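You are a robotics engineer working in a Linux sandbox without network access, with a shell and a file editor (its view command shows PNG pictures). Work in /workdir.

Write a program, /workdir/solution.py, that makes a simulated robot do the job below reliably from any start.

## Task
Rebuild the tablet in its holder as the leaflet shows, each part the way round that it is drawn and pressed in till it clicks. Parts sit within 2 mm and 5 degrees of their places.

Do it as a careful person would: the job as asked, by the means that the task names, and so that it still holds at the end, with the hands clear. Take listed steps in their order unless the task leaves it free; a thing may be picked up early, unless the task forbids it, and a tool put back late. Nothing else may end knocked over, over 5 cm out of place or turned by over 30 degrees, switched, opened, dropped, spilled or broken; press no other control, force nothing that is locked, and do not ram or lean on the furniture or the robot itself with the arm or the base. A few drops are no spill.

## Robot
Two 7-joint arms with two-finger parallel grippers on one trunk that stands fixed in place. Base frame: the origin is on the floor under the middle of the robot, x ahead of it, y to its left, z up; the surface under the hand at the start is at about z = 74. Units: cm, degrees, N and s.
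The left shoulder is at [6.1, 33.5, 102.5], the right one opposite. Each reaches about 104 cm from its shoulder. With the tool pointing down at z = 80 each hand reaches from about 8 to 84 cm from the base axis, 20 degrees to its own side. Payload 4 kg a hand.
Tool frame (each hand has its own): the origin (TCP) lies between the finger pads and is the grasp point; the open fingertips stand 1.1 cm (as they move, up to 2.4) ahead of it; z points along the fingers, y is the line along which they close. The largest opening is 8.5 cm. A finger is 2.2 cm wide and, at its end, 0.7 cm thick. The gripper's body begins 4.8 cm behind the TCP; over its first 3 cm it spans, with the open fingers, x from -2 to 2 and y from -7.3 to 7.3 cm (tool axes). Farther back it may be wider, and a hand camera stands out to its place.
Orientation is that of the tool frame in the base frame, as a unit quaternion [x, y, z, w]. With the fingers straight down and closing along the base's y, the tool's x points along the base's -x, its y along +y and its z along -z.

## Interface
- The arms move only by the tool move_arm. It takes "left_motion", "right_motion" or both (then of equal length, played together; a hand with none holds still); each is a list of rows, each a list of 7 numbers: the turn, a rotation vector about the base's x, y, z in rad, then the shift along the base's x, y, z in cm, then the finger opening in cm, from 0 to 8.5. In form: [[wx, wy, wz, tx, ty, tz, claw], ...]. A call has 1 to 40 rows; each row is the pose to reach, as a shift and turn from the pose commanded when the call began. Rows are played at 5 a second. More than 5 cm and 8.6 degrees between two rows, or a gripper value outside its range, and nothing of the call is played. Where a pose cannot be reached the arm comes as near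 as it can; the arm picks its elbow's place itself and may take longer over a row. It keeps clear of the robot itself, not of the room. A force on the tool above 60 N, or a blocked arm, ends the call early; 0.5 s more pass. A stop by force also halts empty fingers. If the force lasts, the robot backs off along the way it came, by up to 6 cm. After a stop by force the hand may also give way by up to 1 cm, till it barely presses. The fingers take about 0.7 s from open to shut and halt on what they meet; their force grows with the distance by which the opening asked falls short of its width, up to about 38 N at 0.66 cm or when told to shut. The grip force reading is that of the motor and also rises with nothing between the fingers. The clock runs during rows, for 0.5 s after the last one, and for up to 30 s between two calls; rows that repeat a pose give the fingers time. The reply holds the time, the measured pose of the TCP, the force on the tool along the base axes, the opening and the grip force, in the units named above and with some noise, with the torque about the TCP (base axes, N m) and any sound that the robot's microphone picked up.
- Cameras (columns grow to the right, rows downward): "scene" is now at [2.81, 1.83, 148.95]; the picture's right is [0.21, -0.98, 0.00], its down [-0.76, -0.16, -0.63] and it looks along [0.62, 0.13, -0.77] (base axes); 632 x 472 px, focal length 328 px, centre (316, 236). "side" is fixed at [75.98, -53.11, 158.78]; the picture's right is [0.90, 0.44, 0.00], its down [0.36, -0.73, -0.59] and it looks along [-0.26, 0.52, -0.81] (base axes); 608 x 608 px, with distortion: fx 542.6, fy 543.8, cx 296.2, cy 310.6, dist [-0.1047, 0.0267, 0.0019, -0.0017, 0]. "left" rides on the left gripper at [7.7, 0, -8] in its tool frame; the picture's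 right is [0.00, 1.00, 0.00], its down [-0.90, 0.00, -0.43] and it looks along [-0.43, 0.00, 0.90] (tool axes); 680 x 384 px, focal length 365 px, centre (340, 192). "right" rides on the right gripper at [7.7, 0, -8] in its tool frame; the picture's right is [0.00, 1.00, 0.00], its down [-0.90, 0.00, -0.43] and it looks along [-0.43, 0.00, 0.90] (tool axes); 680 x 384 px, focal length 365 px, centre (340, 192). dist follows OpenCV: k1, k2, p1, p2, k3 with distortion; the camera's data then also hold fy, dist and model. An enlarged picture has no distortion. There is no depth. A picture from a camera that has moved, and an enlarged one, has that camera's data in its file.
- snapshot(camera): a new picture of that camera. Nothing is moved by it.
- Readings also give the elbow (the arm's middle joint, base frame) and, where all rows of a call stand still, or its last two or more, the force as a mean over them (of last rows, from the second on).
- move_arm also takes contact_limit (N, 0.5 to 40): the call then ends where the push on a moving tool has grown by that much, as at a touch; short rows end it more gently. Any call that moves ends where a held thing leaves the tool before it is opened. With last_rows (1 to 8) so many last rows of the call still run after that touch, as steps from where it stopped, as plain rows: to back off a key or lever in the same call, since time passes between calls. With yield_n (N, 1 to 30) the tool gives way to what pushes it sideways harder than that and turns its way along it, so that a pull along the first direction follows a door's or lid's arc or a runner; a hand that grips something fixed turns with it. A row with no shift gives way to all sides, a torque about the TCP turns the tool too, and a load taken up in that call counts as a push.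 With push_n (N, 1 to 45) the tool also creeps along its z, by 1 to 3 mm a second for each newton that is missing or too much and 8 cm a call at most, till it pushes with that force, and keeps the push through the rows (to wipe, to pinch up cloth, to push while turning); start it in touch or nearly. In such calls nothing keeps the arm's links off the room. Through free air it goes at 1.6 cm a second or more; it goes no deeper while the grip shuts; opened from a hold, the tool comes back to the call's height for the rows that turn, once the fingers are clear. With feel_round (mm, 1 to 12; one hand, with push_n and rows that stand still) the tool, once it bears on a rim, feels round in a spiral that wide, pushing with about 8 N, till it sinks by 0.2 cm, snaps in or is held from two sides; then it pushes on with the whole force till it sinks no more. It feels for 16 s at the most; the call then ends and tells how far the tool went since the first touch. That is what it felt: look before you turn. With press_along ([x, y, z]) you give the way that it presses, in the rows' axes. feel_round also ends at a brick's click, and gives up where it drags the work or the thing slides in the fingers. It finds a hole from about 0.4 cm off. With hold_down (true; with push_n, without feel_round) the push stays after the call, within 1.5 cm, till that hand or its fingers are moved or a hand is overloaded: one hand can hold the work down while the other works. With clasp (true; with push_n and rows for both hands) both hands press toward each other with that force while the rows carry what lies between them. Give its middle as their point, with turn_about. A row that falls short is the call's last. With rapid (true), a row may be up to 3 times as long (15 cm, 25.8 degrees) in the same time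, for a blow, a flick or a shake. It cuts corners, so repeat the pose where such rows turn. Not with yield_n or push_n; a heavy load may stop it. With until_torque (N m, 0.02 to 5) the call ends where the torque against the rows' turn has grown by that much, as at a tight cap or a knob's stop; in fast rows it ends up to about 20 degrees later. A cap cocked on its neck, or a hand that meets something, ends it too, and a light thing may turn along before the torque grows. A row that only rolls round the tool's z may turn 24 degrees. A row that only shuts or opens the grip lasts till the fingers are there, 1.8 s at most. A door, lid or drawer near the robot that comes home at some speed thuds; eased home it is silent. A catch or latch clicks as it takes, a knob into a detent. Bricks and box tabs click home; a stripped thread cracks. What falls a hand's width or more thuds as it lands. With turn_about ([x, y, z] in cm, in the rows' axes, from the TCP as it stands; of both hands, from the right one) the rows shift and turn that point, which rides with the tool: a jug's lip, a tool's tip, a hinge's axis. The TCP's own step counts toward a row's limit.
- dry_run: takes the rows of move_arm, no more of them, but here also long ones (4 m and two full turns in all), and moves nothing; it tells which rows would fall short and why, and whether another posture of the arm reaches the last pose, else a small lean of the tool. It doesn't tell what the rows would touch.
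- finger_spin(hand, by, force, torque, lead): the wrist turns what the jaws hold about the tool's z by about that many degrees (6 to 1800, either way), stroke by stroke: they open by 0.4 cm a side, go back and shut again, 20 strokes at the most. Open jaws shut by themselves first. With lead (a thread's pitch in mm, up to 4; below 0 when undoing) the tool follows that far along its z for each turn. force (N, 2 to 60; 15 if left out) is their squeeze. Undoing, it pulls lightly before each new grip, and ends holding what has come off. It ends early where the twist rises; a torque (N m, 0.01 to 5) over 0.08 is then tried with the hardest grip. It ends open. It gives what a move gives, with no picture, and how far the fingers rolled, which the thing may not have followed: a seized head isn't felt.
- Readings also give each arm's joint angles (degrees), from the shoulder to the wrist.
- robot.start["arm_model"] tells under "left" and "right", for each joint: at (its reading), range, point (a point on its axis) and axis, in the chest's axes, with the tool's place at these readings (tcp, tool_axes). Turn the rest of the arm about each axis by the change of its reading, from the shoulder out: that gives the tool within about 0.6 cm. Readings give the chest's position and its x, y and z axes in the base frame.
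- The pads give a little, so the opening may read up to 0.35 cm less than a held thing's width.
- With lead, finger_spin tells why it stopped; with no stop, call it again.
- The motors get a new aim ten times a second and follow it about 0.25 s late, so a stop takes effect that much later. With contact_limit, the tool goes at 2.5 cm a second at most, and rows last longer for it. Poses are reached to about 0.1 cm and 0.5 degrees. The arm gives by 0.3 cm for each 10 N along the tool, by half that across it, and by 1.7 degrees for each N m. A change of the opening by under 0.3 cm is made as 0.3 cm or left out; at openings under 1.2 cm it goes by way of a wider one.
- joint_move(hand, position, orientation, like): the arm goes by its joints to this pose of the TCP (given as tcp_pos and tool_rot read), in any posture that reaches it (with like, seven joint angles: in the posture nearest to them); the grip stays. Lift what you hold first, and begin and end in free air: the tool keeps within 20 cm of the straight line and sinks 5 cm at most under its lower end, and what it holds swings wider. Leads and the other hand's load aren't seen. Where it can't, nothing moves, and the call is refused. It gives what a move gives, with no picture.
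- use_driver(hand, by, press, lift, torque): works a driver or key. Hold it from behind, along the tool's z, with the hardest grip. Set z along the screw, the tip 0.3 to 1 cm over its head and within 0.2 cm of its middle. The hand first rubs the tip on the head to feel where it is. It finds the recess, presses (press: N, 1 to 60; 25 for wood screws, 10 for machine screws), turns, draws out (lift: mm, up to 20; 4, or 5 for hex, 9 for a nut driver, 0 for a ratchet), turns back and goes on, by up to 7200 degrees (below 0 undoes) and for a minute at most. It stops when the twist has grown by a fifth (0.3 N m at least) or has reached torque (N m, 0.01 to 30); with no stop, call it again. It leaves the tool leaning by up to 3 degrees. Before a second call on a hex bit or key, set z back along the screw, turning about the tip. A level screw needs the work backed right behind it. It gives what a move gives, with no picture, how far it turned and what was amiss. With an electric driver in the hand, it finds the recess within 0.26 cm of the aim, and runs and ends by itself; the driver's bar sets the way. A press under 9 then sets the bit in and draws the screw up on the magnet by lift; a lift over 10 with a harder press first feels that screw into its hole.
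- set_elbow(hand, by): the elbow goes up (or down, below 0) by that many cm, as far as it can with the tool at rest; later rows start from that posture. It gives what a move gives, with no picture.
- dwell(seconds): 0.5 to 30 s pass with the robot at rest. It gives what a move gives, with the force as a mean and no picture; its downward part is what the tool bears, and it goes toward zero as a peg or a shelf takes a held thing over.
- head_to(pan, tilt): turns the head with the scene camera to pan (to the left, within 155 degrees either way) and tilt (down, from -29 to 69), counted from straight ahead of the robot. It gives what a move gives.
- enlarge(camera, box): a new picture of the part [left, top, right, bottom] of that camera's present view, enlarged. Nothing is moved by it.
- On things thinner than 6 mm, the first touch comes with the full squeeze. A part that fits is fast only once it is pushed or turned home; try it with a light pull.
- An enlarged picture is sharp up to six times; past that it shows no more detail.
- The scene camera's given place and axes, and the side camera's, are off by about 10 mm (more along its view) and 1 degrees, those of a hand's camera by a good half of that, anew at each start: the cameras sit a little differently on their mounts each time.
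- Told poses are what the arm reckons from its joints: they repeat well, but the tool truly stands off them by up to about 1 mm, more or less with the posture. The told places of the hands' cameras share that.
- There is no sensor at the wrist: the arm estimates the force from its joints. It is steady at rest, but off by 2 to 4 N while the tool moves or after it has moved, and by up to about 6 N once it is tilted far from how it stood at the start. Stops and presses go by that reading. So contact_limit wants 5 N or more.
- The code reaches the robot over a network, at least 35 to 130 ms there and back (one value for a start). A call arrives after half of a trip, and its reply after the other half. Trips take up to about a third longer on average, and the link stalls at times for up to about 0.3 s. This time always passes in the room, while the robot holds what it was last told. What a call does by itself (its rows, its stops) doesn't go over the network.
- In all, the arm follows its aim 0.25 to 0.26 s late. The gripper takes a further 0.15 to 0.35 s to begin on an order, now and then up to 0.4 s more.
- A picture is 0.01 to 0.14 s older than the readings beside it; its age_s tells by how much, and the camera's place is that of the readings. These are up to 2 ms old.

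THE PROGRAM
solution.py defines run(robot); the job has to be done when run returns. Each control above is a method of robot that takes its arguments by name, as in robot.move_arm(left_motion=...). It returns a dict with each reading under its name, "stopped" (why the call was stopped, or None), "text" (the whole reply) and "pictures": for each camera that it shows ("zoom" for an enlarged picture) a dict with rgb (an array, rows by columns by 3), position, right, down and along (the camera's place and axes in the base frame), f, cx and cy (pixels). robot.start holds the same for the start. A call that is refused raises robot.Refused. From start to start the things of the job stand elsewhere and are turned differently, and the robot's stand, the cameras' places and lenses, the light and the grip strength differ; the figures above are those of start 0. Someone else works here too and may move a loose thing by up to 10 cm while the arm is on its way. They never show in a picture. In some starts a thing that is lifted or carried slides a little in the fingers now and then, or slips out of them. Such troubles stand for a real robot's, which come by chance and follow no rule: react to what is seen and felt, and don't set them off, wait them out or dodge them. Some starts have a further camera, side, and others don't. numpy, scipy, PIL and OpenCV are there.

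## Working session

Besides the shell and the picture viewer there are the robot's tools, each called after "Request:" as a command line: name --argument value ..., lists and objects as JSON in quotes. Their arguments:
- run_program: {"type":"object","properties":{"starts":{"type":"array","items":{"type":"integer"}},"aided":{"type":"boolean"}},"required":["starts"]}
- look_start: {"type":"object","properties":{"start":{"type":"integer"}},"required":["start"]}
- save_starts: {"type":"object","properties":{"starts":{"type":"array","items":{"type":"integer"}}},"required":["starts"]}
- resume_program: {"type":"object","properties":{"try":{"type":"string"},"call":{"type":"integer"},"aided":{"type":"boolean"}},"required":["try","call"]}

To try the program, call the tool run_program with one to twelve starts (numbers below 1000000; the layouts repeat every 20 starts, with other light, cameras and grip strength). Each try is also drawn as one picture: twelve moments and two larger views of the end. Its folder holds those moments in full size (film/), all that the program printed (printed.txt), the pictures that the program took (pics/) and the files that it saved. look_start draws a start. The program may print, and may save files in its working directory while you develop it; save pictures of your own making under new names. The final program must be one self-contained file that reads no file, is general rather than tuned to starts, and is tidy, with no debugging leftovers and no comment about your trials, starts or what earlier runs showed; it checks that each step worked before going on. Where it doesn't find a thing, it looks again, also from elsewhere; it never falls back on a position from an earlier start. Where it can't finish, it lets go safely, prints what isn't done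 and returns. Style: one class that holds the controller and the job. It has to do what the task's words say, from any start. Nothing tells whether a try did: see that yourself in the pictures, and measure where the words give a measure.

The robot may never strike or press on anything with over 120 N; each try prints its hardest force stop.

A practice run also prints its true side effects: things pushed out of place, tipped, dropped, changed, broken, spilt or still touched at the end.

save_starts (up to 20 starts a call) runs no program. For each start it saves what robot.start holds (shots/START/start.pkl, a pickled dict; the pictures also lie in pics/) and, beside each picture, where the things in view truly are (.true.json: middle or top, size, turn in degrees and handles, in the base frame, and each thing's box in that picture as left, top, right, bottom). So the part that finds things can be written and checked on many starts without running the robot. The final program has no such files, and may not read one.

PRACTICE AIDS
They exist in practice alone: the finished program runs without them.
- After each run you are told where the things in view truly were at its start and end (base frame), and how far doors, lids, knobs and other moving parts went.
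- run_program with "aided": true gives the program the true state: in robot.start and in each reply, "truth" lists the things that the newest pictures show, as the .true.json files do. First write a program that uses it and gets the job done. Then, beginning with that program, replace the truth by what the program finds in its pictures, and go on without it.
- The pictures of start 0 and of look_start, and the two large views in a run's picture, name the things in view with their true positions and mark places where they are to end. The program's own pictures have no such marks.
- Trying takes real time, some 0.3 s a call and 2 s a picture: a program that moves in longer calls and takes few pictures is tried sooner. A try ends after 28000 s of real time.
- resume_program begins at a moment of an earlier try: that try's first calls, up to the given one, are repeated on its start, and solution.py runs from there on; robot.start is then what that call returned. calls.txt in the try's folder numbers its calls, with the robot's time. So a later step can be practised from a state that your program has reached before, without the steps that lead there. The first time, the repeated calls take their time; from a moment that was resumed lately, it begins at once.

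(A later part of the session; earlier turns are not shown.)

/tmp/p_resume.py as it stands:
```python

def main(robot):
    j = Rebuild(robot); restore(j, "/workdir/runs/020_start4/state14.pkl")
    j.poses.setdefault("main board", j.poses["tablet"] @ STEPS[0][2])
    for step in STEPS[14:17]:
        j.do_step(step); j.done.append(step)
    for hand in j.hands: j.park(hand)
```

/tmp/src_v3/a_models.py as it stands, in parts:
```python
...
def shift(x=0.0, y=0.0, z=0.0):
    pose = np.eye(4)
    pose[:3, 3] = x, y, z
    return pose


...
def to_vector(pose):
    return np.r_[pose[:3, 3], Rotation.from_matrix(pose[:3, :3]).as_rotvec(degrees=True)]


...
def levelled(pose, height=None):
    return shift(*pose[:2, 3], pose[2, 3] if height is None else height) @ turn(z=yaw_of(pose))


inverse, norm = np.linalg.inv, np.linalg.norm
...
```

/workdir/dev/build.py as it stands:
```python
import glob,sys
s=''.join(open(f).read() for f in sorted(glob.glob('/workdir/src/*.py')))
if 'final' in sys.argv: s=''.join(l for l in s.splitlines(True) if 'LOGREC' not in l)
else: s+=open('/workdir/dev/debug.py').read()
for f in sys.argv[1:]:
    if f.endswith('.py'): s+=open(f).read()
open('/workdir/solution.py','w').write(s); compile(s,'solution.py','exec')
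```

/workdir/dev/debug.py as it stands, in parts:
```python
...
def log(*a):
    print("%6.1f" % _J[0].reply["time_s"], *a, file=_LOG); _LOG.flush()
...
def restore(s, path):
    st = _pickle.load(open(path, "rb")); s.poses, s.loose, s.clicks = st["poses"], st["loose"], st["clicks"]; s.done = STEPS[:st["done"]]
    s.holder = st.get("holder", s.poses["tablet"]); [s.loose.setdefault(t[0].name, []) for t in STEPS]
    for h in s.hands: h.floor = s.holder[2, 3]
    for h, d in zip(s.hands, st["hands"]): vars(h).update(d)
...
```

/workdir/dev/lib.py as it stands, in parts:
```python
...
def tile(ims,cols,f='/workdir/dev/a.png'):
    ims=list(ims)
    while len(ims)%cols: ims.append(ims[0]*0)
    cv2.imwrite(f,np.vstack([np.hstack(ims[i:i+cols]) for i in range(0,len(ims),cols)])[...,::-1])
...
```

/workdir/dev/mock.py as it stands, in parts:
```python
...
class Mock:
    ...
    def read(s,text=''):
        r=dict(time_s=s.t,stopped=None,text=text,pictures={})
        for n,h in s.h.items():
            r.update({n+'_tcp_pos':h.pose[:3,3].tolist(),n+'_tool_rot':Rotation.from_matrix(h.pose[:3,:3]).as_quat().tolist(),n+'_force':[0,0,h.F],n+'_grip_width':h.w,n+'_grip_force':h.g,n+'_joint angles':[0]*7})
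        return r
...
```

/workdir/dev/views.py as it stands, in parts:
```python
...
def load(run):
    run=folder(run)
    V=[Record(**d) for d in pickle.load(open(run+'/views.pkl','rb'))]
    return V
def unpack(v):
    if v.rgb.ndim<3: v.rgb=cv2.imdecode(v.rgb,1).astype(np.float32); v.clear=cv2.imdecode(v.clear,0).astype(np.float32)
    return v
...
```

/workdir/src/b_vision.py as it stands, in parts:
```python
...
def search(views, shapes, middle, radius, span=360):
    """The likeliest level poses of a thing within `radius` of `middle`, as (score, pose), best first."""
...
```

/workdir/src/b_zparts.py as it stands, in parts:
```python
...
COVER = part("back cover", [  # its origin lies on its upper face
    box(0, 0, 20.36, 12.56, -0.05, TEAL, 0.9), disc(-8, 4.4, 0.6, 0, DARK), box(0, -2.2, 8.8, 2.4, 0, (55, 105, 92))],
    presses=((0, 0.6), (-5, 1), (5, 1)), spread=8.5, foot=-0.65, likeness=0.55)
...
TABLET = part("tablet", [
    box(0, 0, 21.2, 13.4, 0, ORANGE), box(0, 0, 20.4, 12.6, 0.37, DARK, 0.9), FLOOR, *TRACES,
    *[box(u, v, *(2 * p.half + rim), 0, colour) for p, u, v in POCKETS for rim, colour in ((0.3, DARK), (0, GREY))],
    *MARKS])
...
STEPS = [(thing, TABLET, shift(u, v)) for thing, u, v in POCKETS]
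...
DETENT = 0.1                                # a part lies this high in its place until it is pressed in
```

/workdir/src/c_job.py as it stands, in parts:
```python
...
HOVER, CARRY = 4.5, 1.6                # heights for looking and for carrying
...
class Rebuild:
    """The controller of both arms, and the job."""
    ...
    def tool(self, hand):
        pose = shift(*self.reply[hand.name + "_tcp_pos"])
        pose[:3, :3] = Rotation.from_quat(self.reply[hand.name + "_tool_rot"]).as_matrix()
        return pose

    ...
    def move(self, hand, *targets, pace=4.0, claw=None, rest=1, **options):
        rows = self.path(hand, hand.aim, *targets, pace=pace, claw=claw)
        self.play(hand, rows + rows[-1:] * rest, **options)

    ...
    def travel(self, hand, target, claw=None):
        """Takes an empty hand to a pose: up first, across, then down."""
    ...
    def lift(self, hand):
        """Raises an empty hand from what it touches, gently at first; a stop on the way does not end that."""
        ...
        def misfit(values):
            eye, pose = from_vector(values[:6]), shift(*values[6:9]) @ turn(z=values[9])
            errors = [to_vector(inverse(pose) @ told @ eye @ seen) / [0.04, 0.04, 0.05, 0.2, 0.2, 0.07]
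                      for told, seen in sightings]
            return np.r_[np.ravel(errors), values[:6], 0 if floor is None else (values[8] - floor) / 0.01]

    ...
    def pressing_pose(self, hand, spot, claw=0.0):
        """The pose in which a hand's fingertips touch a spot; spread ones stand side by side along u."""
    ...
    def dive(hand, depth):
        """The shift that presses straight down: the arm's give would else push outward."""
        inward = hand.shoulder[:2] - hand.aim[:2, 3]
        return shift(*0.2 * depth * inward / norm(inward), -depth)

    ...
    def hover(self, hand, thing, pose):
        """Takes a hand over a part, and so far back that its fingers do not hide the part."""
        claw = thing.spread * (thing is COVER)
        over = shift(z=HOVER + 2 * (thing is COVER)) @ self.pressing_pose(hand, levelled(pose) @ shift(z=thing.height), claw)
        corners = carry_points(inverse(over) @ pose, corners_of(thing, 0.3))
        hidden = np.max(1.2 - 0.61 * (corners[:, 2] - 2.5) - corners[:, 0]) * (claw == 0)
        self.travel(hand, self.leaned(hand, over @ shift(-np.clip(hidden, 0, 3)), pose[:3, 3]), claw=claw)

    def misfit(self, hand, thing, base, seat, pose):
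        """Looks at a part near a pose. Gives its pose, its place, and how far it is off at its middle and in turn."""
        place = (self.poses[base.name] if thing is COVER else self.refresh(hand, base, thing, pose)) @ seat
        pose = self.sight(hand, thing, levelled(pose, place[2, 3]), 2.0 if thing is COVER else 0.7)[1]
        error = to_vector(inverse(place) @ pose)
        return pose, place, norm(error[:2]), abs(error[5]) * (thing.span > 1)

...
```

```bash
cd /workdir && cat dev/views.py dev/lg.sh dev/resume.sh
```

```text
# usage: views.py RUN COLS SCALE  index|a-b|word ...
exec(open('/workdir/dev/lib.py').read())
def folder(run):
    if run=='-': return sorted(glob.glob('/workdir/runs/*'))[-1]
    n,_,st=run.partition(':')
    return glob.glob('/workdir/runs/%03d_*%s'%(int(n),'start'+st if st else ''))[0]
def load(run):
    run=folder(run)
    V=[Record(**d) for d in pickle.load(open(run+'/views.pkl','rb'))]
    return V
def unpack(v):
    if v.rgb.ndim<3: v.rgb=cv2.imdecode(v.rgb,1).astype(np.float32); v.clear=cv2.imdecode(v.clear,0).astype(np.float32)
    return v
if __name__=='__main__':
    V=load(sys.argv[1]); cols=int(sys.argv[2]); k=float(sys.argv[3]); sel=[]
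    for a in sys.argv[4:]:
        if a.isdigit(): sel.append(V[int(a)])
        elif a[0].isdigit(): i,j=map(int,a.split('-')); sel+=V[i:j+1]
        else: sel+=[v for v in V if all(w in v.tag for w in a.split('+'))]
    ims=[]
    for v in sel:
        unpack(v); im=cv2.resize(v.rgb.astype(np.uint8),None,fx=k,fy=k,interpolation=cv2.INTER_AREA if k<1 else cv2.INTER_CUBIC)
        cs,_=cv2.findContours(cv2.resize(v.clear,im.shape[1::-1]).astype(np.uint8),cv2.RETR_LIST,cv2.CHAIN_APPROX_SIMPLE); cv2.drawContours(im,cs,-1,(0,160,0),1)
        if hasattr(v,'best'): overlay(v,v.best[0],v.best[1],k,im=im)
        cv2.putText(im,v.tag+(' %.2f'%v.best[2] if hasattr(v,'best') else ''),(3,14),0,0.45,(255,255,0),1); ims.append(im)
    tile(ims,cols)
#!/bin/bash
# usage: lg.sh RUN:START T0 T1 [width]
n=${1%%:*}; st=${1#*:}; awk -v a=$2 -v b=$3 '$1>=a && $1<=b' /workdir/runs/$(printf %03d $n)_*start$st/log.txt | sed -E "s/np.float64//g; s/ +/ /g; s/\['([a-z_]+)'\]/\1/; s/\[ /[/g; s/ \]/]/g" | cut -c1-${4:-105}
#!/bin/bash
# usage: resume.sh RUNNO STEP [LASTSTEP]  -> builds solution.py that restores the state and prints the call number
n=${1%%:*}; st=${1#*:}; d=$(ls -d /workdir/runs/$(printf %03d $n)_*start$st)
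cat > /tmp/p_resume.py <<EOF

def main(robot):
    j = Rebuild(robot); restore(j, "$d/state$(printf %02d $2).pkl")
    j.poses.setdefault("main board", j.poses["tablet"] @ STEPS[0][2])
    for step in STEPS[$2:${3:-17}]:
        j.do_step(step); j.done.append(step)
    for hand in j.hands: j.park(hand)
EOF
python3 /workdir/dev/build.py /tmp/p_resume.py; grep "STEP $2 " $d/log.txt; basename $d
```

```bash
cd /workdir && python3 - <<'E'
import glob,re
for d in sorted(glob.glob('runs/02[1-9]_*')+glob.glob('runs/03*')):
    try: L=open(d+'/log.txt').read().split('\n')
    except: continue
    i=[k for k,l in enumerate(L) if 'done lay_cover' in l]
    if not i: continue
    pre=[l for l in L[:i[0]] if 'coverfit' in l][-2:]
    tr=[l for l in L[:i[0]] if ' truth ' in l][-1:]
    out=[]
    for l in L[i[0]:]:
        if 'STEP 15' in l or len(out)>3: break
        if 'CHECK' in l: out.append(' '.join(re.search(r'\[(.*?)\]',l)[1].split()[:2]))
        if 'PRESS' in l: out.append('P')
    t2=[l for l in L[i[0]:] if ' truth ' in l][:1]
    print(d[5:], out, re.sub(' +',' ',t2[0].split('truth')[1]) if t2 else '')
E
python3 dev/views.py 31:29 2 1 "cover+sight" >/dev/null; python3 - <<'E'
exec(open('/workdir/dev/views.py').read().split("if __name__")[0])
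V=load('31:29'); print([ (v.tag,round(v.t)) for v in V if 980<v.t<1080])
E
```

```text
021_start4 ['P', '-0.04 0.04']  [([60.1, -3.0, 76.7], -90.0, 0)]
022_start0 [] 
024_start0 ['-0.02 0.27', '0.01 -0.04', 'P', 'P']  [([60.3, 12.0, 76.7], -90.0, 0)]
024_start13 ['0.02 -0.27', '-0.01 -0.05', 'P', 'P']  [([69.7, 7.0, 76.6], -90.0, 1)]
024_start15 ['-0.08 -0.15', '-0.04 0.04', 'P', '-0.06 0.06']  [([64.8, -2.9, 76.7], -90.0, 0)]
024_start9 ['-0.06 -0.32', '-0.03 -0.03', 'P', 'P']  [([69.7, 12.0, 76.6], -90.0, 1)]
029_start1 ['-0. 0.18', '0.02 -0.14', 'P', 'P']  [([65.3, -3.0, 76.7], -90.0, 0)]
029_start10 ['0.05 0.39', '0.03 0.03', 'P', 'P']  [([60.3, 12.0, 76.7], -90.0, 0)]
029_start2 ['-0.05 0.25', '-0.02 -0.1', 'P', 'P']  [([60.3, 2.0, 76.7], -90.0, 0)]
029_start3 ['0.07 0.03', '0.01 0.02', 'P', 'P']  [([65.0, 7.0, 76.7], -91.0, 0)]
029_start5 ['-0.09 0.24', '0.05 -0.05', 'P', '0.06 -0.07']  [([65.2, -2.9, 76.7], -90.0, 0)]
029_start6 ['-0.01 -0.25', '-0.01 -0.05', 'P', '0.02 0.03']  [([69.7, 12.0, 76.6], -90.0, 1)]
029_start7 ['-0.05 -0.38', '-0.05 -0.03', '-0.06 -0.03', 'P']  [([59.6, 2.0, 76.6], -90.0, 1)]
029_start8 ['0.06 0.08', 'P', '0.04 0.04']  [([60.1, -3.0, 76.7], -90.0, 0)]
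030_start11 ['-0.05 -0.26', '-0.07 0.07', 'P', 'P']  [([59.7, -3.0, 76.6], -90.0, 1)]
030_start12 ['0.07 0.78', '0.06 -0.12', 'P', 'P']  [([60.8, 2.0, 76.8], -88.0, 1)]
030_start14 ['-0.1 0.22', '0.06 -0.08', 'P', 'P']  [([60.2, -2.8, 76.8], -91.0, 1)]
030_start4 ['-0.05 0.11', '-0.01 0.03', 'P', '-0.03 0.03']  [([60.1, -3.0, 76.7], -90.0, 0)]
031_start20 ['-0.07 0.02', '-0.03 0.01', 'P', '-0.02 -0.04']  [([60.1, 12.1, 76.7], -89.0, 0)]
031_start29 ['-0.01 -0.32', '-0.02 -0.33', '0.01 -0.32', '-0.02 -0.32']  [([69.7, 12.0, 76.6], -90.0, 1)]
031_start36 ['0.03 0.04', 'P', 'P', '0.09 0.02']  [([60.0, 12.0, 76.7], -90.0, 0)]
031_start37 ['-0.04 0.03', 'P', '-0.01 0.04']  [([65.1, 7.0, 76.7], -90.0, 0)]
031_start38 ['0.07 0.12', '0.08 0.06', 'P', '0.09 0.05']  [([60.1, 2.0, 76.7], -89.0, 0)]
031_start39 ['-0.03 -0.3', '-0.05 -0.09', 'P', 'P']  [([59.7, 7.1, 76.6], -90.0, 1)]
031_start40 ['0.02 0.26', '-0. -0.09', 'P', '-0.02 -0.02']  [([60.3, 12.0, 76.7], -90.0, 0)]
031_start9 ['0.01 -0.01', 'P', '-0.02 0.01']  [([70.0, 12.0, 76.7], -90.0, 0)]
[('200 view_from_above l ', 987), ('201 lay_cover l back cover', 987), ('202 sight l back cover', 1012), ('203 sight l back cover', 1020), ('204 sight l back cover', 1028), ('205 sight l back cover', 1036), ('206 sight l back cover', 1044), ('207 view_from_above r ', 1062), ('208 recognise l back cover', 1074), ('209 sight l back cover', 1077)]
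```

```bash
cd /workdir && grep -n -E " (99[6-9]|101[0-3])\.[0-9]" runs/031_start29/calls.txt | cut -c1-120 | head -12; head -3 runs/031_start29/calls.txt | cut -c1-150
cat > /tmp/p_cov.py <<'E'

def main(robot):
    j = Rebuild(robot); restore(j, "/workdir/runs/031_start29/state14.pkl")
    for h in j.hands: h.aim = j.tool(h); h.parked = False
    j.hands[1].parked = True
    hand = j.hands[0]; hand.claw = 8.5
    seat = shift(z=DETENT) @ STEPS[14][2]; pose = j.poses["tablet"] @ seat
    def check():
        j.hover(hand, COVER, pose); return j.misfit(hand, COVER, TABLET, seat, pose)
    for v, depth in TRIALS:
        p, place, off, _ = check()
        if off < 0.12: break
        log("TRIAL", v, depth)
        spot = levelled(p) @ shift(0, v, 0); way = levelled(place, p[2, 3]) @ inverse(levelled(p))
        touch = j.pressing_pose(hand, spot, 8.5)
        j.travel(hand, shift(z=HOVER) @ touch, claw=8.5); j.move(hand, shift(z=0.8) @ touch, pace=2, rest=3)
        j.move(hand, j.dive(hand, depth) @ touch, pace=0.3, rest=3)
        j.move(hand, way @ hand.aim, pace=0.13, rest=3)
        j.lift(hand)
    check()
TRIALS = [(-4.9, 0.35), (0.6, 0.8), (-4.9, 0.8), (4, 0.8), (-4.9, 1.3)]
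E
python3 dev/build.py /tmp/p_cov.py
```

```text
678:678 996.0 s move_arm
679:679 997.4 s move_arm
681:681 1010.0 s joint_move
682:682 1012.0 s move_arm
683:683 1012.0 s enlarge
684:684 1013.1 s move_arm
1 1.1 s dwell
2 1.1 s snapshot
3 1.2 s snapshot
```

Request:
resume_program --try "031_start29" --call 683 --aided true

```text
start 29: the program ran to its end; ended at 1064 s after 40 calls; force stops 0; side effects: none; picture: runs/032_start29/film.png
truly, at the start (base frame, cm): main board middle [72.7, 40.2, 75.7], turned -94.0 degrees; large camera middle [76.3, -7.1, 75.8], turned -96.0 degrees; small camera middle [70.0, -18.0, 75.8], turned -96.0 degrees; card reader middle [75.3, -23.9, 75.7], turned 0.0 degrees; vibration motor middle [64.8, -12.1, 75.7], turned -92.0 degrees; headphone socket middle [70.7, -6.8, 75.8], turned -91.0 degrees; charging board middle [64.4, -17.7, 75.7], turned -92.0 degrees; antenna module middle [76.0, -12.7, 75.7], turned -4.0 degrees; loudspeaker middle [65.1, -6.5, 75.8], turned -92.0 degrees; loudspeaker middle [64.1, -23.2, 75.8], turned -90.0 degrees; tablet battery middle [64.5, 45.6, 75.7], turned -93.0 degrees; tablet battery middle [63.8, 36.0, 75.7], turned -93.0 degrees; wide shield middle [75.6, -18.3, 75.7], turned -3.0 degrees; small shield middle [69.7, -23.6, 75.7], turned -96.0 degrees; back cover middle [95.9, -10.2, 77.0], turned -79.0 degrees; camera window middle [70.4, -12.4, 75.7], turned -96.0 degrees
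truly, at the end (base frame, cm): main board middle [74.2, 12.9, 76.2], turned -90.0 degrees; large camera middle [74.4, 20.1, 76.3], turned -90.0 degrees; card reader middle [71.9, 20.1, 76.2], turned -91.0 degrees; vibration motor middle [69.5, 20.1, 76.2], turned -99.0 degrees; headphone socket middle [74.5, 3.7, 76.2], turned -90.0 degrees; charging board middle [71.6, 3.9, 76.2], turned -90.0 degrees; antenna module middle [69.1, 4.1, 76.2], turned -90.0 degrees; loudspeaker middle [66.2, 20.1, 76.3], turned -90.0 degrees; loudspeaker middle [66.2, 4.1, 76.3], turned -91.0 degrees; tablet battery middle [68.5, 9.0, 76.2], turned -90.0 degrees; tablet battery middle [68.5, 15.2, 76.2], turned -90.0 degrees; wide shield middle [74.1, 15.5, 76.3], turned -90.0 degrees; small shield middle [74.2, 11.5, 76.3], turned -90.0 degrees; back cover middle [69.9, 12.1, 76.7], turned -90.0 degrees; camera window middle [70.4, -12.4, 75.7], turned -96.0 degrees; stand plate middle [55.7, 41.4, 75.7], turned -93.0 degrees
```

```bash
cd /workdir && dev/lg.sh 32:29 0 9999 110 | grep -v "coverfit\|hover\|lift"
```

```text
1014.2 truth [([69.7, 12.0, 76.6], -90.0, 1)]
1014.2 CHECK [0.11 -0.17 -0.09 0.05] match 0.99
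1014.2 TRIAL -4.9 0.35
1015.6 main l err [-0.05 -0.01 0.05] F [-0.2 0.5 -0.4] w 8.52 0.2 q [16 55 -8 60 7 65 -23]
1017.2 main l err [-0.05 -0.04 0.02] F [-0.5 1.1 0.1] w 8.52 0.1 q [16 58 -7 62 7 61 -24]
1019.2 main l err [0.08 -0.13 0.43] F [1.2 -0.4 5.8] w 8.52 0.5 q [17 58 -7 62 7 60 -24]
1020.8 main l err [-0.05 -0.25 0.42] F [-1.4 -1.6 5.9] w 8.56 0.4 q [17 58 -7 62 7 60 -24]
1023.9 truth [([69.7, 12.1, 76.6], -90.0, 1)]
1023.9 CHECK [0.01 -0.15 -0.07 0.05] match 1.00
1023.9 TRIAL 0.6 0.8
1025.0 main l err [-0.01 0.01 0.05] F [-0.3 0.7 -0.1] w 8.52 0.0 q [16 64 -7 41 6 76 -20]
1026.6 main l err [-0.01 -0.05 0.] F [0.4 0.6 1.] w 8.52 0.0 q [16 66 -6 43 6 72 -20]
1029.0 main l err [0.1 -0.06 0.68] F [-2. 1. 9.7] w 8.56 0.5 q [16 66 -6 44 6 70 -20]
1030.6 main l err [-0.02 -0.09 0.68] F [-4.9 1. 10.9] w 8.56 0.8 q [16 66 -6 44 6 71 -20]
1033.3 truth [([69.7, 12.1, 76.6], -90.0, 1)]
1033.3 CHECK [0. -0.13 -0.06 0.02] match 1.00
1033.3 TRIAL -4.9 0.8
1034.7 main l err [0.04 -0.05 0.03] F [-0.4 0.4 0.5] w 8.52 0.2 q [16 55 -8 60 8 66 -24]
1036.3 main l err [-0.04 -0.05 -0.01] F [-1.7 -0.8 -0.4] w 8.52 0.2 q [16 58 -8 62 8 61 -24]
1038.7 main l err [0.15 0.01 0.77] F [-3. 1.8 10.6] w 8.6 2.2 q [16 58 -8 63 8 60 -24]
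1040.2 main l err [0.17 -0.1 0.64] F [-1.2 1. 7.9] w 8.6 3.1 q [16 58 -8 62 8 60 -24]
1043.2 truth [([70.0, 12.0, 76.7], -90.0, 0)]
1043.2 CHECK [0.04 0.17 -0. 0.35] match 0.98
1043.2 TRIAL 4 0.8
1044.5 main l err [-0.02 -0.03 0.01] F [-0.6 -0.3 -0.1] w 8.52 0.1 q [16 69 -6 28 7 79 -20]
1046.1 main l err [-0.03 -0.08 0.01] F [-1. -0.3 0.6] w 8.52 0.0 q [16 71 -6 31 7 74 -20]
1048.5 main l err [0.12 -0.09 0.65] F [-0.9 0.3 7.3] w 8.56 0.8 q [16 71 -6 32 7 73 -20]
1050.1 main l err [0.19 -0.09 0.64] F [1.8 -0.2 6.8] w 8.56 0.3 q [16 70 -6 34 8 72 -20]
1053.0 truth [([70.0, 12.1, 76.7], -90.0, 0)]
1053.0 CHECK [0.05 0.15 0. 0.43] match 0.98
1053.0 TRIAL -4.9 1.3
1054.3 main l err [0.02 -0.04 0.02] F [-1.1 -0.1 0.5] w 8.52 0.0 q [16 55 -7 59 6 66 -23]
1055.9 main l err [-0.03 -0.07 -0.02] F [-0.7 -0.9 -0.5] w 8.52 0.0 q [16 58 -8 61 8 62 -24]
1058.7 main l err [0.32 -0.09 1.18] F [-4.7 1.7 15.9] w 8.56 1.2 q [16 58 -8 62 8 59 -25]
1060.2 main l err [0.44 -0.13 1.18] F [-1.8 1.1 15.6] w 8.56 1.0 q [16 58 -8 63 8 59 -24]
1063.4 truth [([69.9, 12.1, 76.7], -90.0, 0)]
1063.4 CHECK [0.01 0.08 -0.02 0.3] match 1.00
1063.4 real 48.22500205039978 cpu 2.089392979 views 6
```

```bash
cd /workdir && dev/lg.sh 31:20 425 535 130 | grep -v "view_from_above\|park\|lift\| lie " | head -60; python3 - <<'E'
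exec(open('/workdir/dev/views.py').read().split("if __name__")[0])
V=load('31:20'); print([ (v.tag[:22],round(v.t)) for v in V if 425<v.t<535])
E
```

```text
 427.0 set_down r err [0.01 0.01 -0.07] F [1. 0. 1.1] w 1.4 16.8 q [53 56 3 64 -3 60 -70]
 427.0 slid [-0.02 -0. -0. -0. -0. -0.] match 0.87 w 1.4
 429.3 set_down r err [0.03 0.03 -0.03] F [0.5 -1.1 2.] w 1.4 16.9 q [53 58 3 65 -3 57 -70]
 430.9 set_down r err [0.08 0.06 -0.02] F [1.1 -0.2 3.6] w 1.4 17.6 q [53 58 3 65 -3 57 -70]
 432.3 release r err [0.08 0.05 -0.02] F [1. -0.5 2.3] w 1.71 0.0 q [53 58 3 65 -3 57 -70]
 442.4 pick l err [-0.03 0.02 -0.02] F [-0.3 1. -0.3] w 2.21 0.1 q [24 34 0 111 1 35 -4]
 444.1 measure l err [-0. -0.03 -0.02] F [0.2 0.3 -0.5] w 2.21 0.1 q [31 35 0 107 0 37 -12]
 445.9 measure l err [0. 0.05 -0.01] F [0.1 0.5 0.2] w 2.21 0.1 q [23 34 -1 111 1 35 -4]
 445.9 measured [44.19 16.24 73.97 0. 0. -20.98] z-floor -1.98 match 0.95
 446.9 pick l err [0.01 0.04 0.] F [-0.1 -0.2 0.1] w 2.21 0.1 q [23 35 -1 111 1 34 -4]
 450.0 feel l err [-0.03 -0.03 0.08] F [-0.9 -0.7 2.4] w 2.21 0.0 q [23 40 -1 112 1 28 -4]
 451.8 pick l err [0.04 0.04 0.08] F [0. 0.5 4.1] w 1.09 0.9 q [23 40 -1 112 1 28 -4]
 451.8 !! fit_part the grip missed it
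 453.4 release l err [0.07 0.07 0.07] F [0.2 0.8 3.4] w 1.4 0.0 q [23 40 -1 112 1 28 -4]
 463.2 changes [(4.0, [65.5, -22.3]), (2.9, [41.5, 38.8]), (2.8, [42.5, 33.3]), (1.0, [56.4, 1.4]), (0.6, [63.2, 1.4])]
 474.4 recognise l err [0.06 0.02 -0.05] F [0. -0.1 0.5] w 8.51 0.0 q [-31 7 -31 133 8 29 -6]
 474.4 RECOGNISE [41.71 34.43 74.19] ('EDGE', array([41.97, 36.61, 75.04, 0. , 0. , 10.2])) truth [([38.2, 23.9, 74.2], -10.0, 0)]
 476.6 measure l err [-0.02 0.02 -0.02] F [0.1 -0.1 -0.8] w 8.51 0.0 q [-35 26 -25 123 20 29 -4]
 478.1 measure l err [-0.05 0.02 0.04] F [0.2 -0.9 -0.5] w 8.51 0.1 q [-23 23 -23 127 20 27 -15]
 478.1 measured [42.04 35.87 74.52 -0. 0. 10.14] z-floor -1.43 match 0.82
 480.9 RELAY [-4. -16. -1.95 0. -0. -0.]
 480.9 PLAN card reader ('left', 'cost 2.4', 'w', (2.23), 'post', array([-0. , 0. , 0. , -0.28]))
 484.3 pick l err [-0.07 -0.03 -0.06] F [0.1 0.3 -0.7] w 3.05 0.1 q [-34 36 -41 120 39 38 46]
 486.0 measure l err [0.02 -0.03 0.02] F [-1.5 0.5 0.3] w 3.05 0.1 q [-31 41 -41 108 38 45 49]
 487.8 measure l err [-0.03 -0.05 -0.03] F [0.5 0.3 -0.5] w 3.05 0.1 q [-34 36 -42 120 39 39 46]
 487.8 measured [42.49 35.03 75.26 0. 0. 9.24] z-floor -0.69 match 0.78
 489.1 pick l err [-0.03 -0.01 -0.01] F [-1.5 0.3 0.5] w 3.05 0.0 q [-31 38 -40 120 41 37 44]
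 491.3 feel l err [-0.01 -0.02 -0.04] F [-0.3 -0.3 0.1] w 3.05 0.1 q [-29 41 -36 120 45 33 41]
 493.1 pick l err [-0.01 -0.01 -0.02] F [-0.4 -0.3 0.2] w 2.6 32.4 q [-29 41 -36 120 45 33 41]
 493.1 !! fit_part the grip missed it
 495.2 release l err [-0.01 -0.01 -0.02] F [-0.5 -0.4 0.1] w 2.88 0.1 q [-29 41 -36 120 45 33 41]
 504.1 changes [(4.3, [65.4, -22.2]), (1.0, [66.8, 5.5]), (0.2, [58.5, 1.7]), (0.2, [65.4, -20.5])]
 515.4 recognise l err [0.01 -0.07 0.03] F [0.4 -0.3 0.] w 8.51 0.1 q [22 40 -4 76 4 52 -28]
 515.4 RECOGNISE [66.81 5.79 74.19] ('EDGE', array([66.84, 5.1 , 75.79, -0. , -0. , -90.75])) truth [([38.2, 23.9, 74.2], -10.0, 0
 517.5 measure l err [-0.02 0.01 -0.03] F [0.6 -0.8 -0.1] w 8.51 0.1 q [25 46 -4 75 4 53 -30]
 518.9 measure l err [-0.02 0.02 -0.06] F [-0.9 -0.2 -0.5] w 8.48 0.0 q [23 53 -4 60 4 61 -27]
 518.9 measured [66.36 5.19 74.81 1.59 -3.39 -89.91] z-floor -1.13 match 0.93
 521.9 RELAY [-4. -16. -1.95 0. -0. -0.]
 521.9 PLAN card reader ('left', 'cost 0.7', 'w', (0.28), 'post', array([-0. , 0. , 0. , 89.72]))
 525.5 pick l err [0.02 0.04 -0.04] F [-0.9 0.3 0.1] w 1.09 0.0 q [16 60 -23 55 23 66 54]
 526.8 measure l err [0.01 -0. -0.] F [-0.3 0.8 0.1] w 1.09 0.0 q [17 54 -23 70 23 58 47]
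 528.2 measure l err [0.02 0.01 -0.] F [-0.3 -1.5 -1.] w 1.09 0.0 q [16 60 -23 54 22 66 54]
 528.2 measured [66.35 4.88 75.31 1.6 -3.39 -90.27] z-floor -0.64 match 0.78
 529.7 pick l err [-0.02 -0.02 0.02] F [0.8 0.2 -0.6] w 1.09 0.1 q [16 61 -23 55 23 64 54]
 531.9 !! play the left arm stopped: stopped in row 8 (left hand): the force on the tool changed by as much as was asked; the comm
 531.9 feel l err [0. 0. 0.] F [0.3 -0.5 1.9] w 1.04 0.0 q [16 62 -22 56 23 62 53]
 533.7 pick l err [-0.23 -0.01 -0.05] F [-3.4 0.1 2.5] w 0.25 37.0 q [16 62 -22 56 23 62 53]
 533.7 !! fit_part the grip missed it
[('94 look_at_held r card', 427), ('95 sight l card reader', 444), ('96 sight l card reader', 446), ('97 pick l card reader', 452), ('98 view_from_above r ', 463), ('99 recognise l card re', 474), ('100 sight l card reade', 477), ('101 sight l card reade', 478), ('102 view_from_above l ', 481), ('103 sight l card reade', 486), ('104 sight l card reade', 488), ('105 sight l card reade', 488), ('106 pick l card reader', 493), ('107 view_from_above r ', 504), ('108 recognise l card r', 515), ('109 sight l card reade', 518), ('110 sight l card reade', 519), ('111 view_from_above l ', 522), ('112 sight l card reade', 527), ('113 sight l card reade', 528), ('114 pick l card reader', 534)]
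```

```bash
cd /workdir && python3 - <<'E'
exec(open('/workdir/dev/views.py').read().split("if __name__")[0])
V=load('31:20'); print([ (v.tag[:22],round(v.t)) for v in V if 380<v.t<427])
E
python3 dev/views.py 31:20 2 0.9 89 98 99 107 108 112
```

```text
[('83 look_at_held l vibr', 383), ('84 refresh l tablet', 383), ('85 refresh l tablet', 391), ('86 sight l vibration m', 391), ('87 refresh l tablet', 399), ('88 sight l vibration m', 399), ('89 view_from_above r ', 408), ('90 view_from_above r ', 410), ('91 sight r card reader', 415), ('92 sight r card reader', 416), ('93 pick r card reader', 421)]
```

View /workdir/dev/a.png

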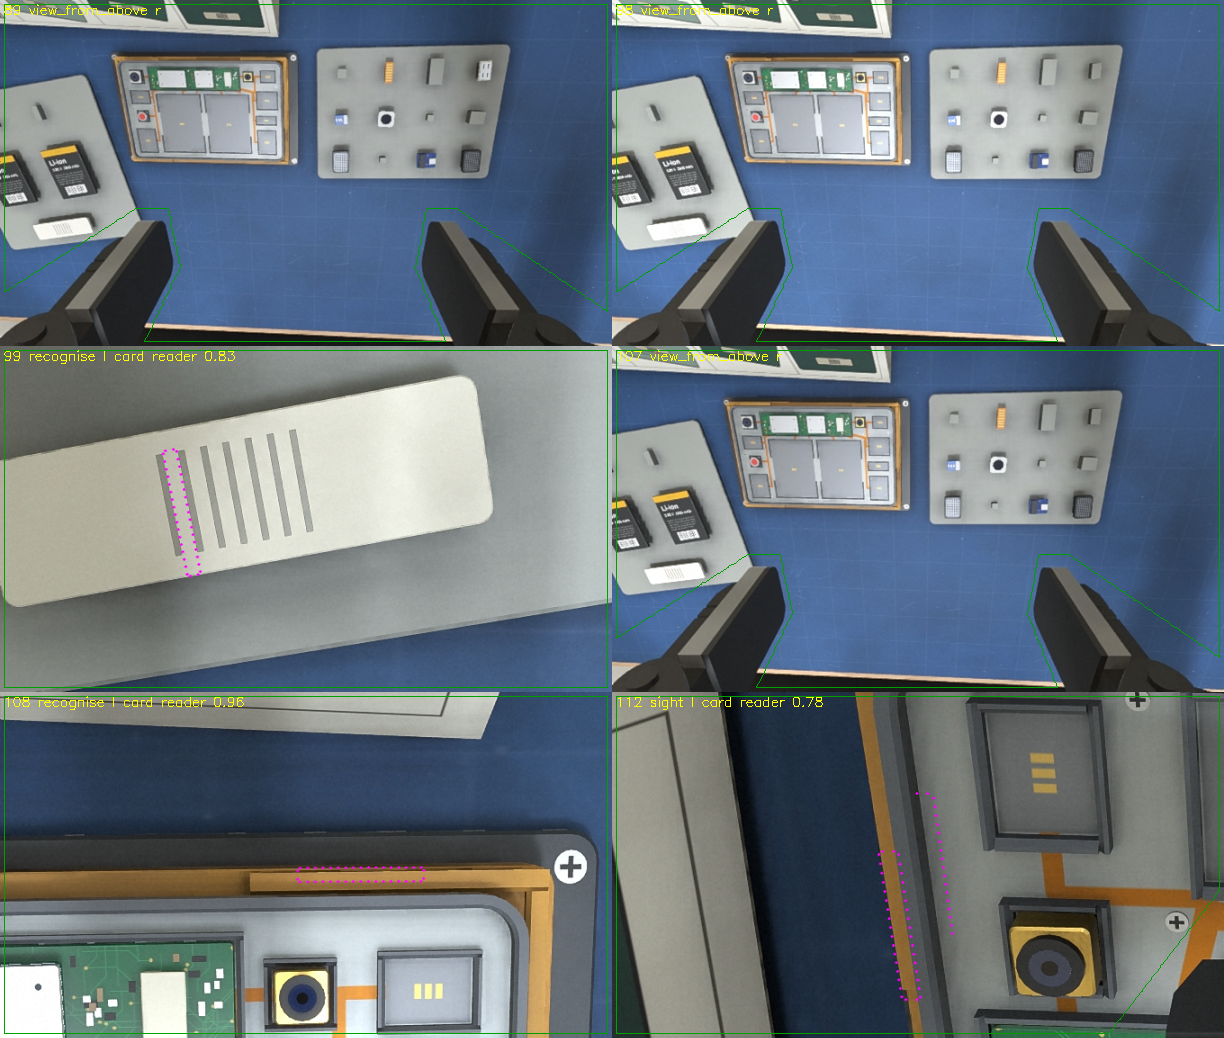

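```bash
cd /workdir && dev/lg.sh 31:20 463 516 130 | grep " lie "; python3 - <<'E'
exec(open('/workdir/dev/views.py').read().split("if __name__")[0])
V=load('31:20'); a,b,c=[unpack(V[i]) for i in (89,98,107)]
for v in (a,b,c): print(to_vector(v.pose).round(2), v.rgb[245:258,45:60].mean((0,1)).round(), v.rgb[250:300,300:400].mean((0,1)).round(), v.rgb[150:160,400:440].mean((0,1)).round())
ims=[]
for box in ((20,200,140,280),(240,40,360,120)):
  for v in (a,b,c): ims.append(cv2.resize(v.rgb[box[1]:box[3],box[0]:box[2]].astype(np.uint8),None,fx=3.3,fy=3.3,interpolation=cv2.INTER_NEAREST))
tile(ims,3)
E
```

```text
 474.4 lie UP 0.56 0.57 new 0.00 0 [42.5 35.6 75.2 -6.9 -0.2 10.4]
 474.4 lie UP 0.48 0.61 new 0.00 0 [42. 36.3 75.2 -6.3 0.5 9.8]
 474.4 lie DOWN 0.50 0.54 new 0.48 1 [42.4 33.9 75.8 0. 0.1 10.1]
 474.4 lie DOWN 0.49 0.54 new 0.53 1 [43.3 33.6 75.8 -0.2 0.1 100.3]
 474.4 lie EDGE 0.77 0.83 new 0.77 1 [42. 36.6 75. 0.7 -0.2 10.2]
 474.4 lie EDGE 0.75 0.82 new 0.00 0 [42.5 35.5 75. 0.3 0.2 10.1]
 515.4 lie UP 0.34 0.49 new 0.00 0 [65.7 6.2 74.3 2.2 4.2 89.6]
 515.4 lie UP 0.21 0.50 new 0.03 0 [65.9 4.2 74.9 -5. -1.7 90.9]
 515.4 lie DOWN 0.25 0.70 new 0.00 0 [65.7 6. 74.2 0.1 -0.2 89.5]
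 515.4 lie DOWN 0.20 0.64 new 0.00 0 [68.5 4.9 75.9 -0.9 0.6 87.2]
 515.4 lie EDGE 0.68 0.96 new 0.94 1 [66.8 5.1 75.8 -0.1 0.2 89.2]
 515.4 lie EDGE 0.68 0.94 new 0.85 1 [66.7 5.2 74.2 -0. 0.4 89.3]
[  67.49   -3.2   117.36  118.31 -116.65  -24.09] [214. 214. 206.] [ 76. 104. 146.] [171. 175. 173.]
[  67.5    -3.2   117.4   118.35 -116.83  -24.18] [212. 212. 210.] [ 90. 122. 172.] [199. 204. 201.]
[  67.51   -3.16  117.41  118.3  -116.49  -24.14] [242. 242. 240.] [ 80. 109. 154.] [179. 184. 182.]
```

View /workdir/dev/a.png

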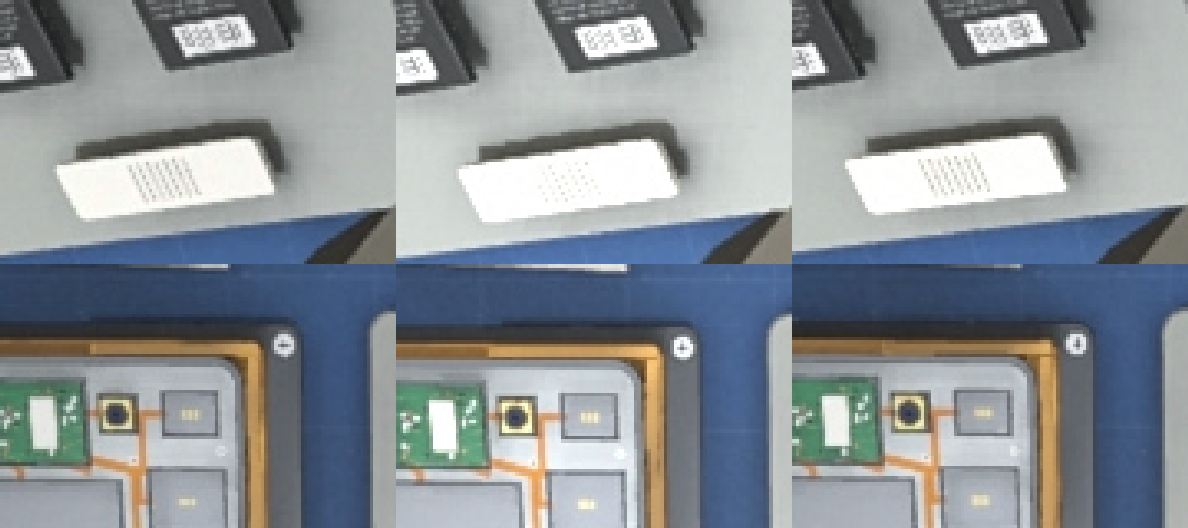

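```bash
cd /workdir && dev/lg.sh 31:39 305 344 125 | grep -v "view_from_above\|park\|lift\| lie \|hover\|measure "; for s in 4 11 12 14; do python3 dev/drops.py 30:$s | grep -i "plate\|board @\|FORCE" | cut -c1-260; done
```

```text
 305.3 measured [55.67 -25.32 75.48 0. -0. -90.16] z-floor -0.49 match 0.95
 306.2 pick r err [-0.03 0.01 -0.] F [0.7 -1.2 1.8] w 1.8 0.2 q [2 43 -11 93 11 45 -18]
 308.2 feel r err [-0.03 -0.01 -0.04] F [3.6 -0.7 1.6] w 1.8 0.1 q [2 45 -10 94 11 42 -18]
 310.1 pick r err [-0.02 -0.01 -0.04] F [3.5 -0.5 1.5] w 1.01 29.0 q [2 45 -10 94 11 42 -18]
 311.4 pick r err [-0. 0.02 0.04] F [2.7 -0.9 0.5] w 1.01 28.6 q [2 43 -11 93 11 45 -18]
 311.4 held [0.01 -0. 0.04 0.19 0.18 -0.] match 0.88 w 1.01
 314.6 set_down r err [-0.03 0.01 -0.02] F [1.3 -1. 2.3] w 1.01 29.1 q [27 65 -9 44 9 72 -34]
 314.6 slid [-0.01 -0. 0. -0. -0. -0.] match 0.88 w 1.01
 314.6 refresh r tablet [0.06 0.09 -0.07 0.09] holder [-0.05 -0.01 0.1] match 1.00
 316.2 set_down r err [-0. -0.02 -0.03] F [0.2 0.7 2.3] w 1.01 29.1 q [27 65 -9 44 9 72 -34]
 317.8 set_down r err [0.01 0.01 0.02] F [0.9 0.5 1.8] w 1.01 28.7 q [27 66 -9 44 9 71 -34]
 319.3 release r err [0.01 -0. 0.02] F [0.8 0.2 2.2] w 1.28 0.3 q [27 66 -9 44 9 71 -34]
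 322.7 refresh r tablet [0. 0.01 0.02 -0.09] holder [-0.05 -0. 0.02] match 1.00
 322.7 CHECK [0.08 0.05 -0. -43.89] match 0.55
 325.1 draw r err [0.03 0.01 -0.01] F [0.7 0.3 -0.1] w 0.0 41.1 q [30 62 -1 42 1 76 -75]
 326.3 draw r err [-0.02 -0.01 0.01] F [1.3 -1.3 0.5] w 0.0 41.1 q [30 64 -1 44 1 72 -74]
 328.1 !! play the right arm stopped: stopped in row 5 (right hand): the force on the tool changed by as much as was asked; t
 328.1 feel r err [0. 0. 0.] F [2.6 -0.2 2.7] w 0.0 40.9 q [30 65 -1 44 1 71 -74]
 329.0 draw r err [0.04 0.03 0.24] F [1.2 -0.8 6.2] w 0.0 40.3 q [30 65 -1 44 1 71 -74]
 331.3 draw r err [0.03 0.08 0.21] F [0.8 -0.1 5.4] w 0.0 40.4 q [27 65 -9 44 8 71 -34]
 333.0 DRAW
 334.0 refresh r tablet [0.07 -0.05 0.02 -0.02] holder [0.03 -0.05 -0.01] match 0.99
 334.0 CHECK [0.02 0.07 -0. -9.01] match 0.56
 335.6 draw r err [0.07 -0. -0.01] F [2.2 -0.3 1.6] w 0.0 40.8 q [28 62 -7 42 6 76 -42]
 336.7 draw r err [-0.03 0.01 0.02] F [1.2 -1.4 1.5] w 0.0 41.4 q [28 64 -7 45 6 71 -42]
 338.4 !! play the right arm stopped: stopped in row 5 (right hand): the force on the tool changed by as much as was asked; t
 338.4 feel r err [0. 0. 0.] F [1. -0.1 2.3] w 0.0 41.0 q [28 65 -7 45 6 70 -42]
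 339.5 draw r err [0.07 0.02 0.25] F [0.3 -0.6 4.6] w 0.0 40.7 q [28 65 -7 45 6 70 -42]
 340.9 draw r err [0.03 -0.01 0.12] F [0.1 -0.9 5.2] w 0.0 41.2 q [27 65 -8 46 8 70 -34]
 342.6 DRAW
 343.5 refresh r tablet [-0.01 -0.01 -0.01 0.03] holder [0.01 -0.06 0.03] match 0.99
0 main board @121: (p25)  68.1,29,75.7,-75,0 up
8 charging board @1095: (p0)  49.4,-30.9,74.8,-64,0 up
15 white plate @1682: (p0)   up
0 main board @125: (p55)  63.5,12.1,75.7,-101,9 up
8 charging board @1831: (p48)  55.5,-26.7,75.7,-58,0 up
15 white plate @3094: (p0)   up
0 main board @121: (p0)  64,3.2,76.4,-90,0 up
8 charging board @1752: (p31)  47,-26.3,74.8,-90,0 up ROOM up ROOM up drag up ROOM up ROOM up drag up ROOM up ROOM **GAVE UP**
15 white plate @3026: (p0)   up
0 main board @122: (p0)  64.2,0.2,76.3,-89,1 up MISS up MISS up drag up MISS up ROOM up drag up MISS up ROOM **GAVE UP**
8 charging board @3471: (p47)  52.7,-26.7,75.5,-53,28 up
15 white plate @4983: (p0)   up MISS up MISS up drag up MISS up MISS up drag up MISS up MISS **GAVE UP**
```

```bash
cd /workdir && python3 - <<'E'
exec(open('/workdir/dev/views.py').read().split("if __name__")[0])
V=load('31:39'); idx=[i for i,v in enumerate(V) if 314<v.t<345 and 'refresh' not in v.tag]; print([(V[i].tag[:20],round(V[i].t)) for i in idx]); print(V[idx[1]].truth and [(t['centre'],t['yaw'],t['tilt']) for i in idx for t in V[i].truth if t['name']=='small camera'])
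open('/tmp/idx','w').write(' '.join(map(str,idx[:4])))
E
python3 dev/views.py 31:39 4 0.45 $(cat /tmp/idx); grep -h "force on the tool\b.*60\|above\|overload" runs/030_start1[24]/log.txt | cut -c1-150 | head; dev/lg.sh 30:14 5030 5075 110 | grep -v "view_from_above\|park\|lift\| lie \|hover\|measure " | head -20
```

```text
[('73 look_at_held r sm', 315), ('76 sight r small cam', 323), ('77 sight r small cam', 323), ('79 sight r small cam', 334), ('80 sight r small cam', 334), ('82 sight r small cam', 344), ('83 sight r small cam', 344)]
[([64.4, 1.1, 78.0], -90.0, 2), ([64.6, 1.0, 76.3], 135.0, 170), ([64.6, 1.0, 76.3], 135.0, 170), ([64.5, 1.0, 76.3], 171.0, 174), ([64.5, 1.0, 76.3], 171.0, 174), ([64.5, 1.0, 76.2], -177.0, 180), ([64.5, 1.0, 76.2], -177.0, 180)]
  22.2       ['view_from_above'] l err [-0.05 -0.08  0.05] F [-1.4 -0.4  0.6] w 8.52 0.0 q [ 24  46  -5  40   4  94 -28]
  25.6       ['view_from_above'] l err [-0.05 -0.01 -0.01] F [-0.8 -0.9 -0.7] w 8.52 0.1 q [ 29  48  -5  62   4  70 -34]
  30.2       ['view_from_above'] l err [ 0.02 -0.02 -0.03] F [-1.  -0.2 -0.4] w 8.52 0.1 q [ 36  51  11  55  -9  74 -97]
  34.8       ['view_from_above'] l err [-0.06 -0.05  0.04] F [-1.1 -0.8  0.8] w 8.52 0.0 q [ 27  30  -5 107   9  19 -39]
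  39.8       ['view_from_above'] l err [-0.01 -0.04  0.  ] F [0.1 0.2 0. ] w 8.52 0.0 q [ 16  51 -30  60  24  74  38]
  44.0       ['view_from_above'] l err [ 0.01 -0.02  0.  ] F [-1.   0.5 -0.4] w 8.52 0.0 q [ 13  58 -42  52  35  80 104]
  59.3       ['view_from_above'] r err [-0.07 -0.   -0.04] F [-0.8 -1.1 -1.1] w 8.52 0.0 q [ 37  50   7  57  -6  73 -30]
  64.0       ['view_from_above'] r err [-0.01  0.07 -0.02] F [-0.8 -1.2 -0.6] w 8.52 0.1 q [ 43  54  22  50 -18  78 -96]
  68.4       ['view_from_above'] r err [-0.07  0.04  0.04] F [-1.2 -1.6 -1.3] w 8.52 0.1 q [ 37  32   4 104  -4  20 -31]
  73.3       ['view_from_above'] r err [-0.02 -0.04 -0.07] F [-0.7 -0.5 -0.7] w 8.52 0.1 q [ 24  52 -17  55  14  74  41]
5032.1 feel l err [0.09 -0.06 0.24] F [-0.5 0. 4.3] w 3.4 0.0 q [-11 66 -47 73 31 82 52]
5034.4 pick l err [0.2 -0.06 0.22] F [1.4 -0.9 3.4] w 2.41 0.4 q [-11 67 -48 73 32 83 52]
5034.4 !! fit_part the grip missed it
5036.7 release l err [0.19 -0.05 0.34] F [-0.3 -0.8 1.2] w 2.81 0.0 q [-11 67 -48 73 32 83 52]
5046.5 changes [(53.2, [46.6, 23.0]), (0.5, [55.6, 7.7]), (0.4, [22.0, -9.4]), (0.3, [21.9, -5.4]), (0.3, [21.
5049.0 recognise l err [-0.03 0.01 0.01] F [1.2 -0.5 0.3] w 8.51 0.1 q [-5 16 -28 118 14 36 -32]
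5049.0 RECOGNISE [47.98 20.09 74.11] ('UP', array([48.44, 21.24, 75.32, 0. , 0. , -89.31])) truth []
5053.1 measured [48.16 21.19 75.01 -16.48 16.69 -88.51] z-floor -0.97 match 0.76
5053.1 PLAN white plate ('left', 'cost 1.2', 'w', (2.6), 'post', array([0. , -0. , 0. , 90.99]))
5057.3 pick l err [0.01 0.01 0.03] F [-0.3 0.6 0.2] w 3.37 0.0 q [-12 59 -49 80 32 78 50]
5059.8 measured [48.17 21.28 75.28 -20.16 19.35 -87.63] z-floor -0.70 match 0.65
5061.1 pick l err [-0.06 -0.02 0.05] F [-1. -0.6 -1.5] w 3.37 0.0 q [-12 63 -48 77 31 81 52]
5063.2 feel l err [0.05 0.05 0.17] F [0.1 1.4 3.1] w 3.37 0.1 q [-11 65 -47 77 32 79 52]
5065.0 pick l err [0.14 0.03 0.31] F [2.1 0.6 4.2] w 2.28 0.6 q [-11 64 -47 77 32 79 51]
5065.0 !! fit_part the grip missed it
5066.9 release l err [0.13 0.04 0.32] F [-0.2 0.2 -0.6] w 2.61 0.0 q [-11 64 -47 77 32 79 51]
```

View /workdir/dev/a.png

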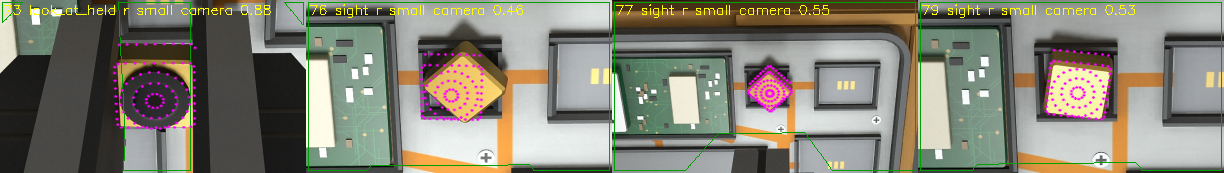

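```bash
cd /workdir && grep -h "!! play" runs/030_start1[24]/log.txt | grep -v "as much as was asked\|left the tool\|out of reach" | cut -c1-170 | head; python3 - <<'E'
exec(open('/workdir/dev/views.py').read().split("if __name__")[0])
V=load('30:14'); idx=[i for i,v in enumerate(V) if 5046<v.t<5062]; print([(V[i].tag[:20],round(V[i].t)) for i in idx])
open('/tmp/idx','w').write(' '.join(map(str,idx[:4])))
E
python3 dev/views.py 30:14 2 0.7 $(cat /tmp/idx)
```

```text
2985.2   !! play the left arm stopped: stopped in row 6 (left hand): the force on the tool passed its limit at 60 N (the readings are from after the stop); the commanded 
 746.1   !! play the right arm stopped: stopped in row 4 (right hand): the force on the tool passed its limit at 60 N (the readings are from after the stop); the commande
4187.4   !! play the right arm stopped: stopped in row 4 (right hand): the force on the tool passed its limit at 60 N (the readings are from after the stop); the commande
4363.8   !! play the right arm stopped: stopped in row 4 (right hand): the force on the tool passed its limit at 60 N (the readings are from after the stop); the commande
[('674 view_from_above ', 5046), ('675 recognise l whit', 5049), ('676 sight l white pl', 5052), ('677 sight l white pl', 5052), ('678 sight l white pl', 5053), ('679 sight l white pl', 5058), ('680 sight l white pl', 5060)]
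```

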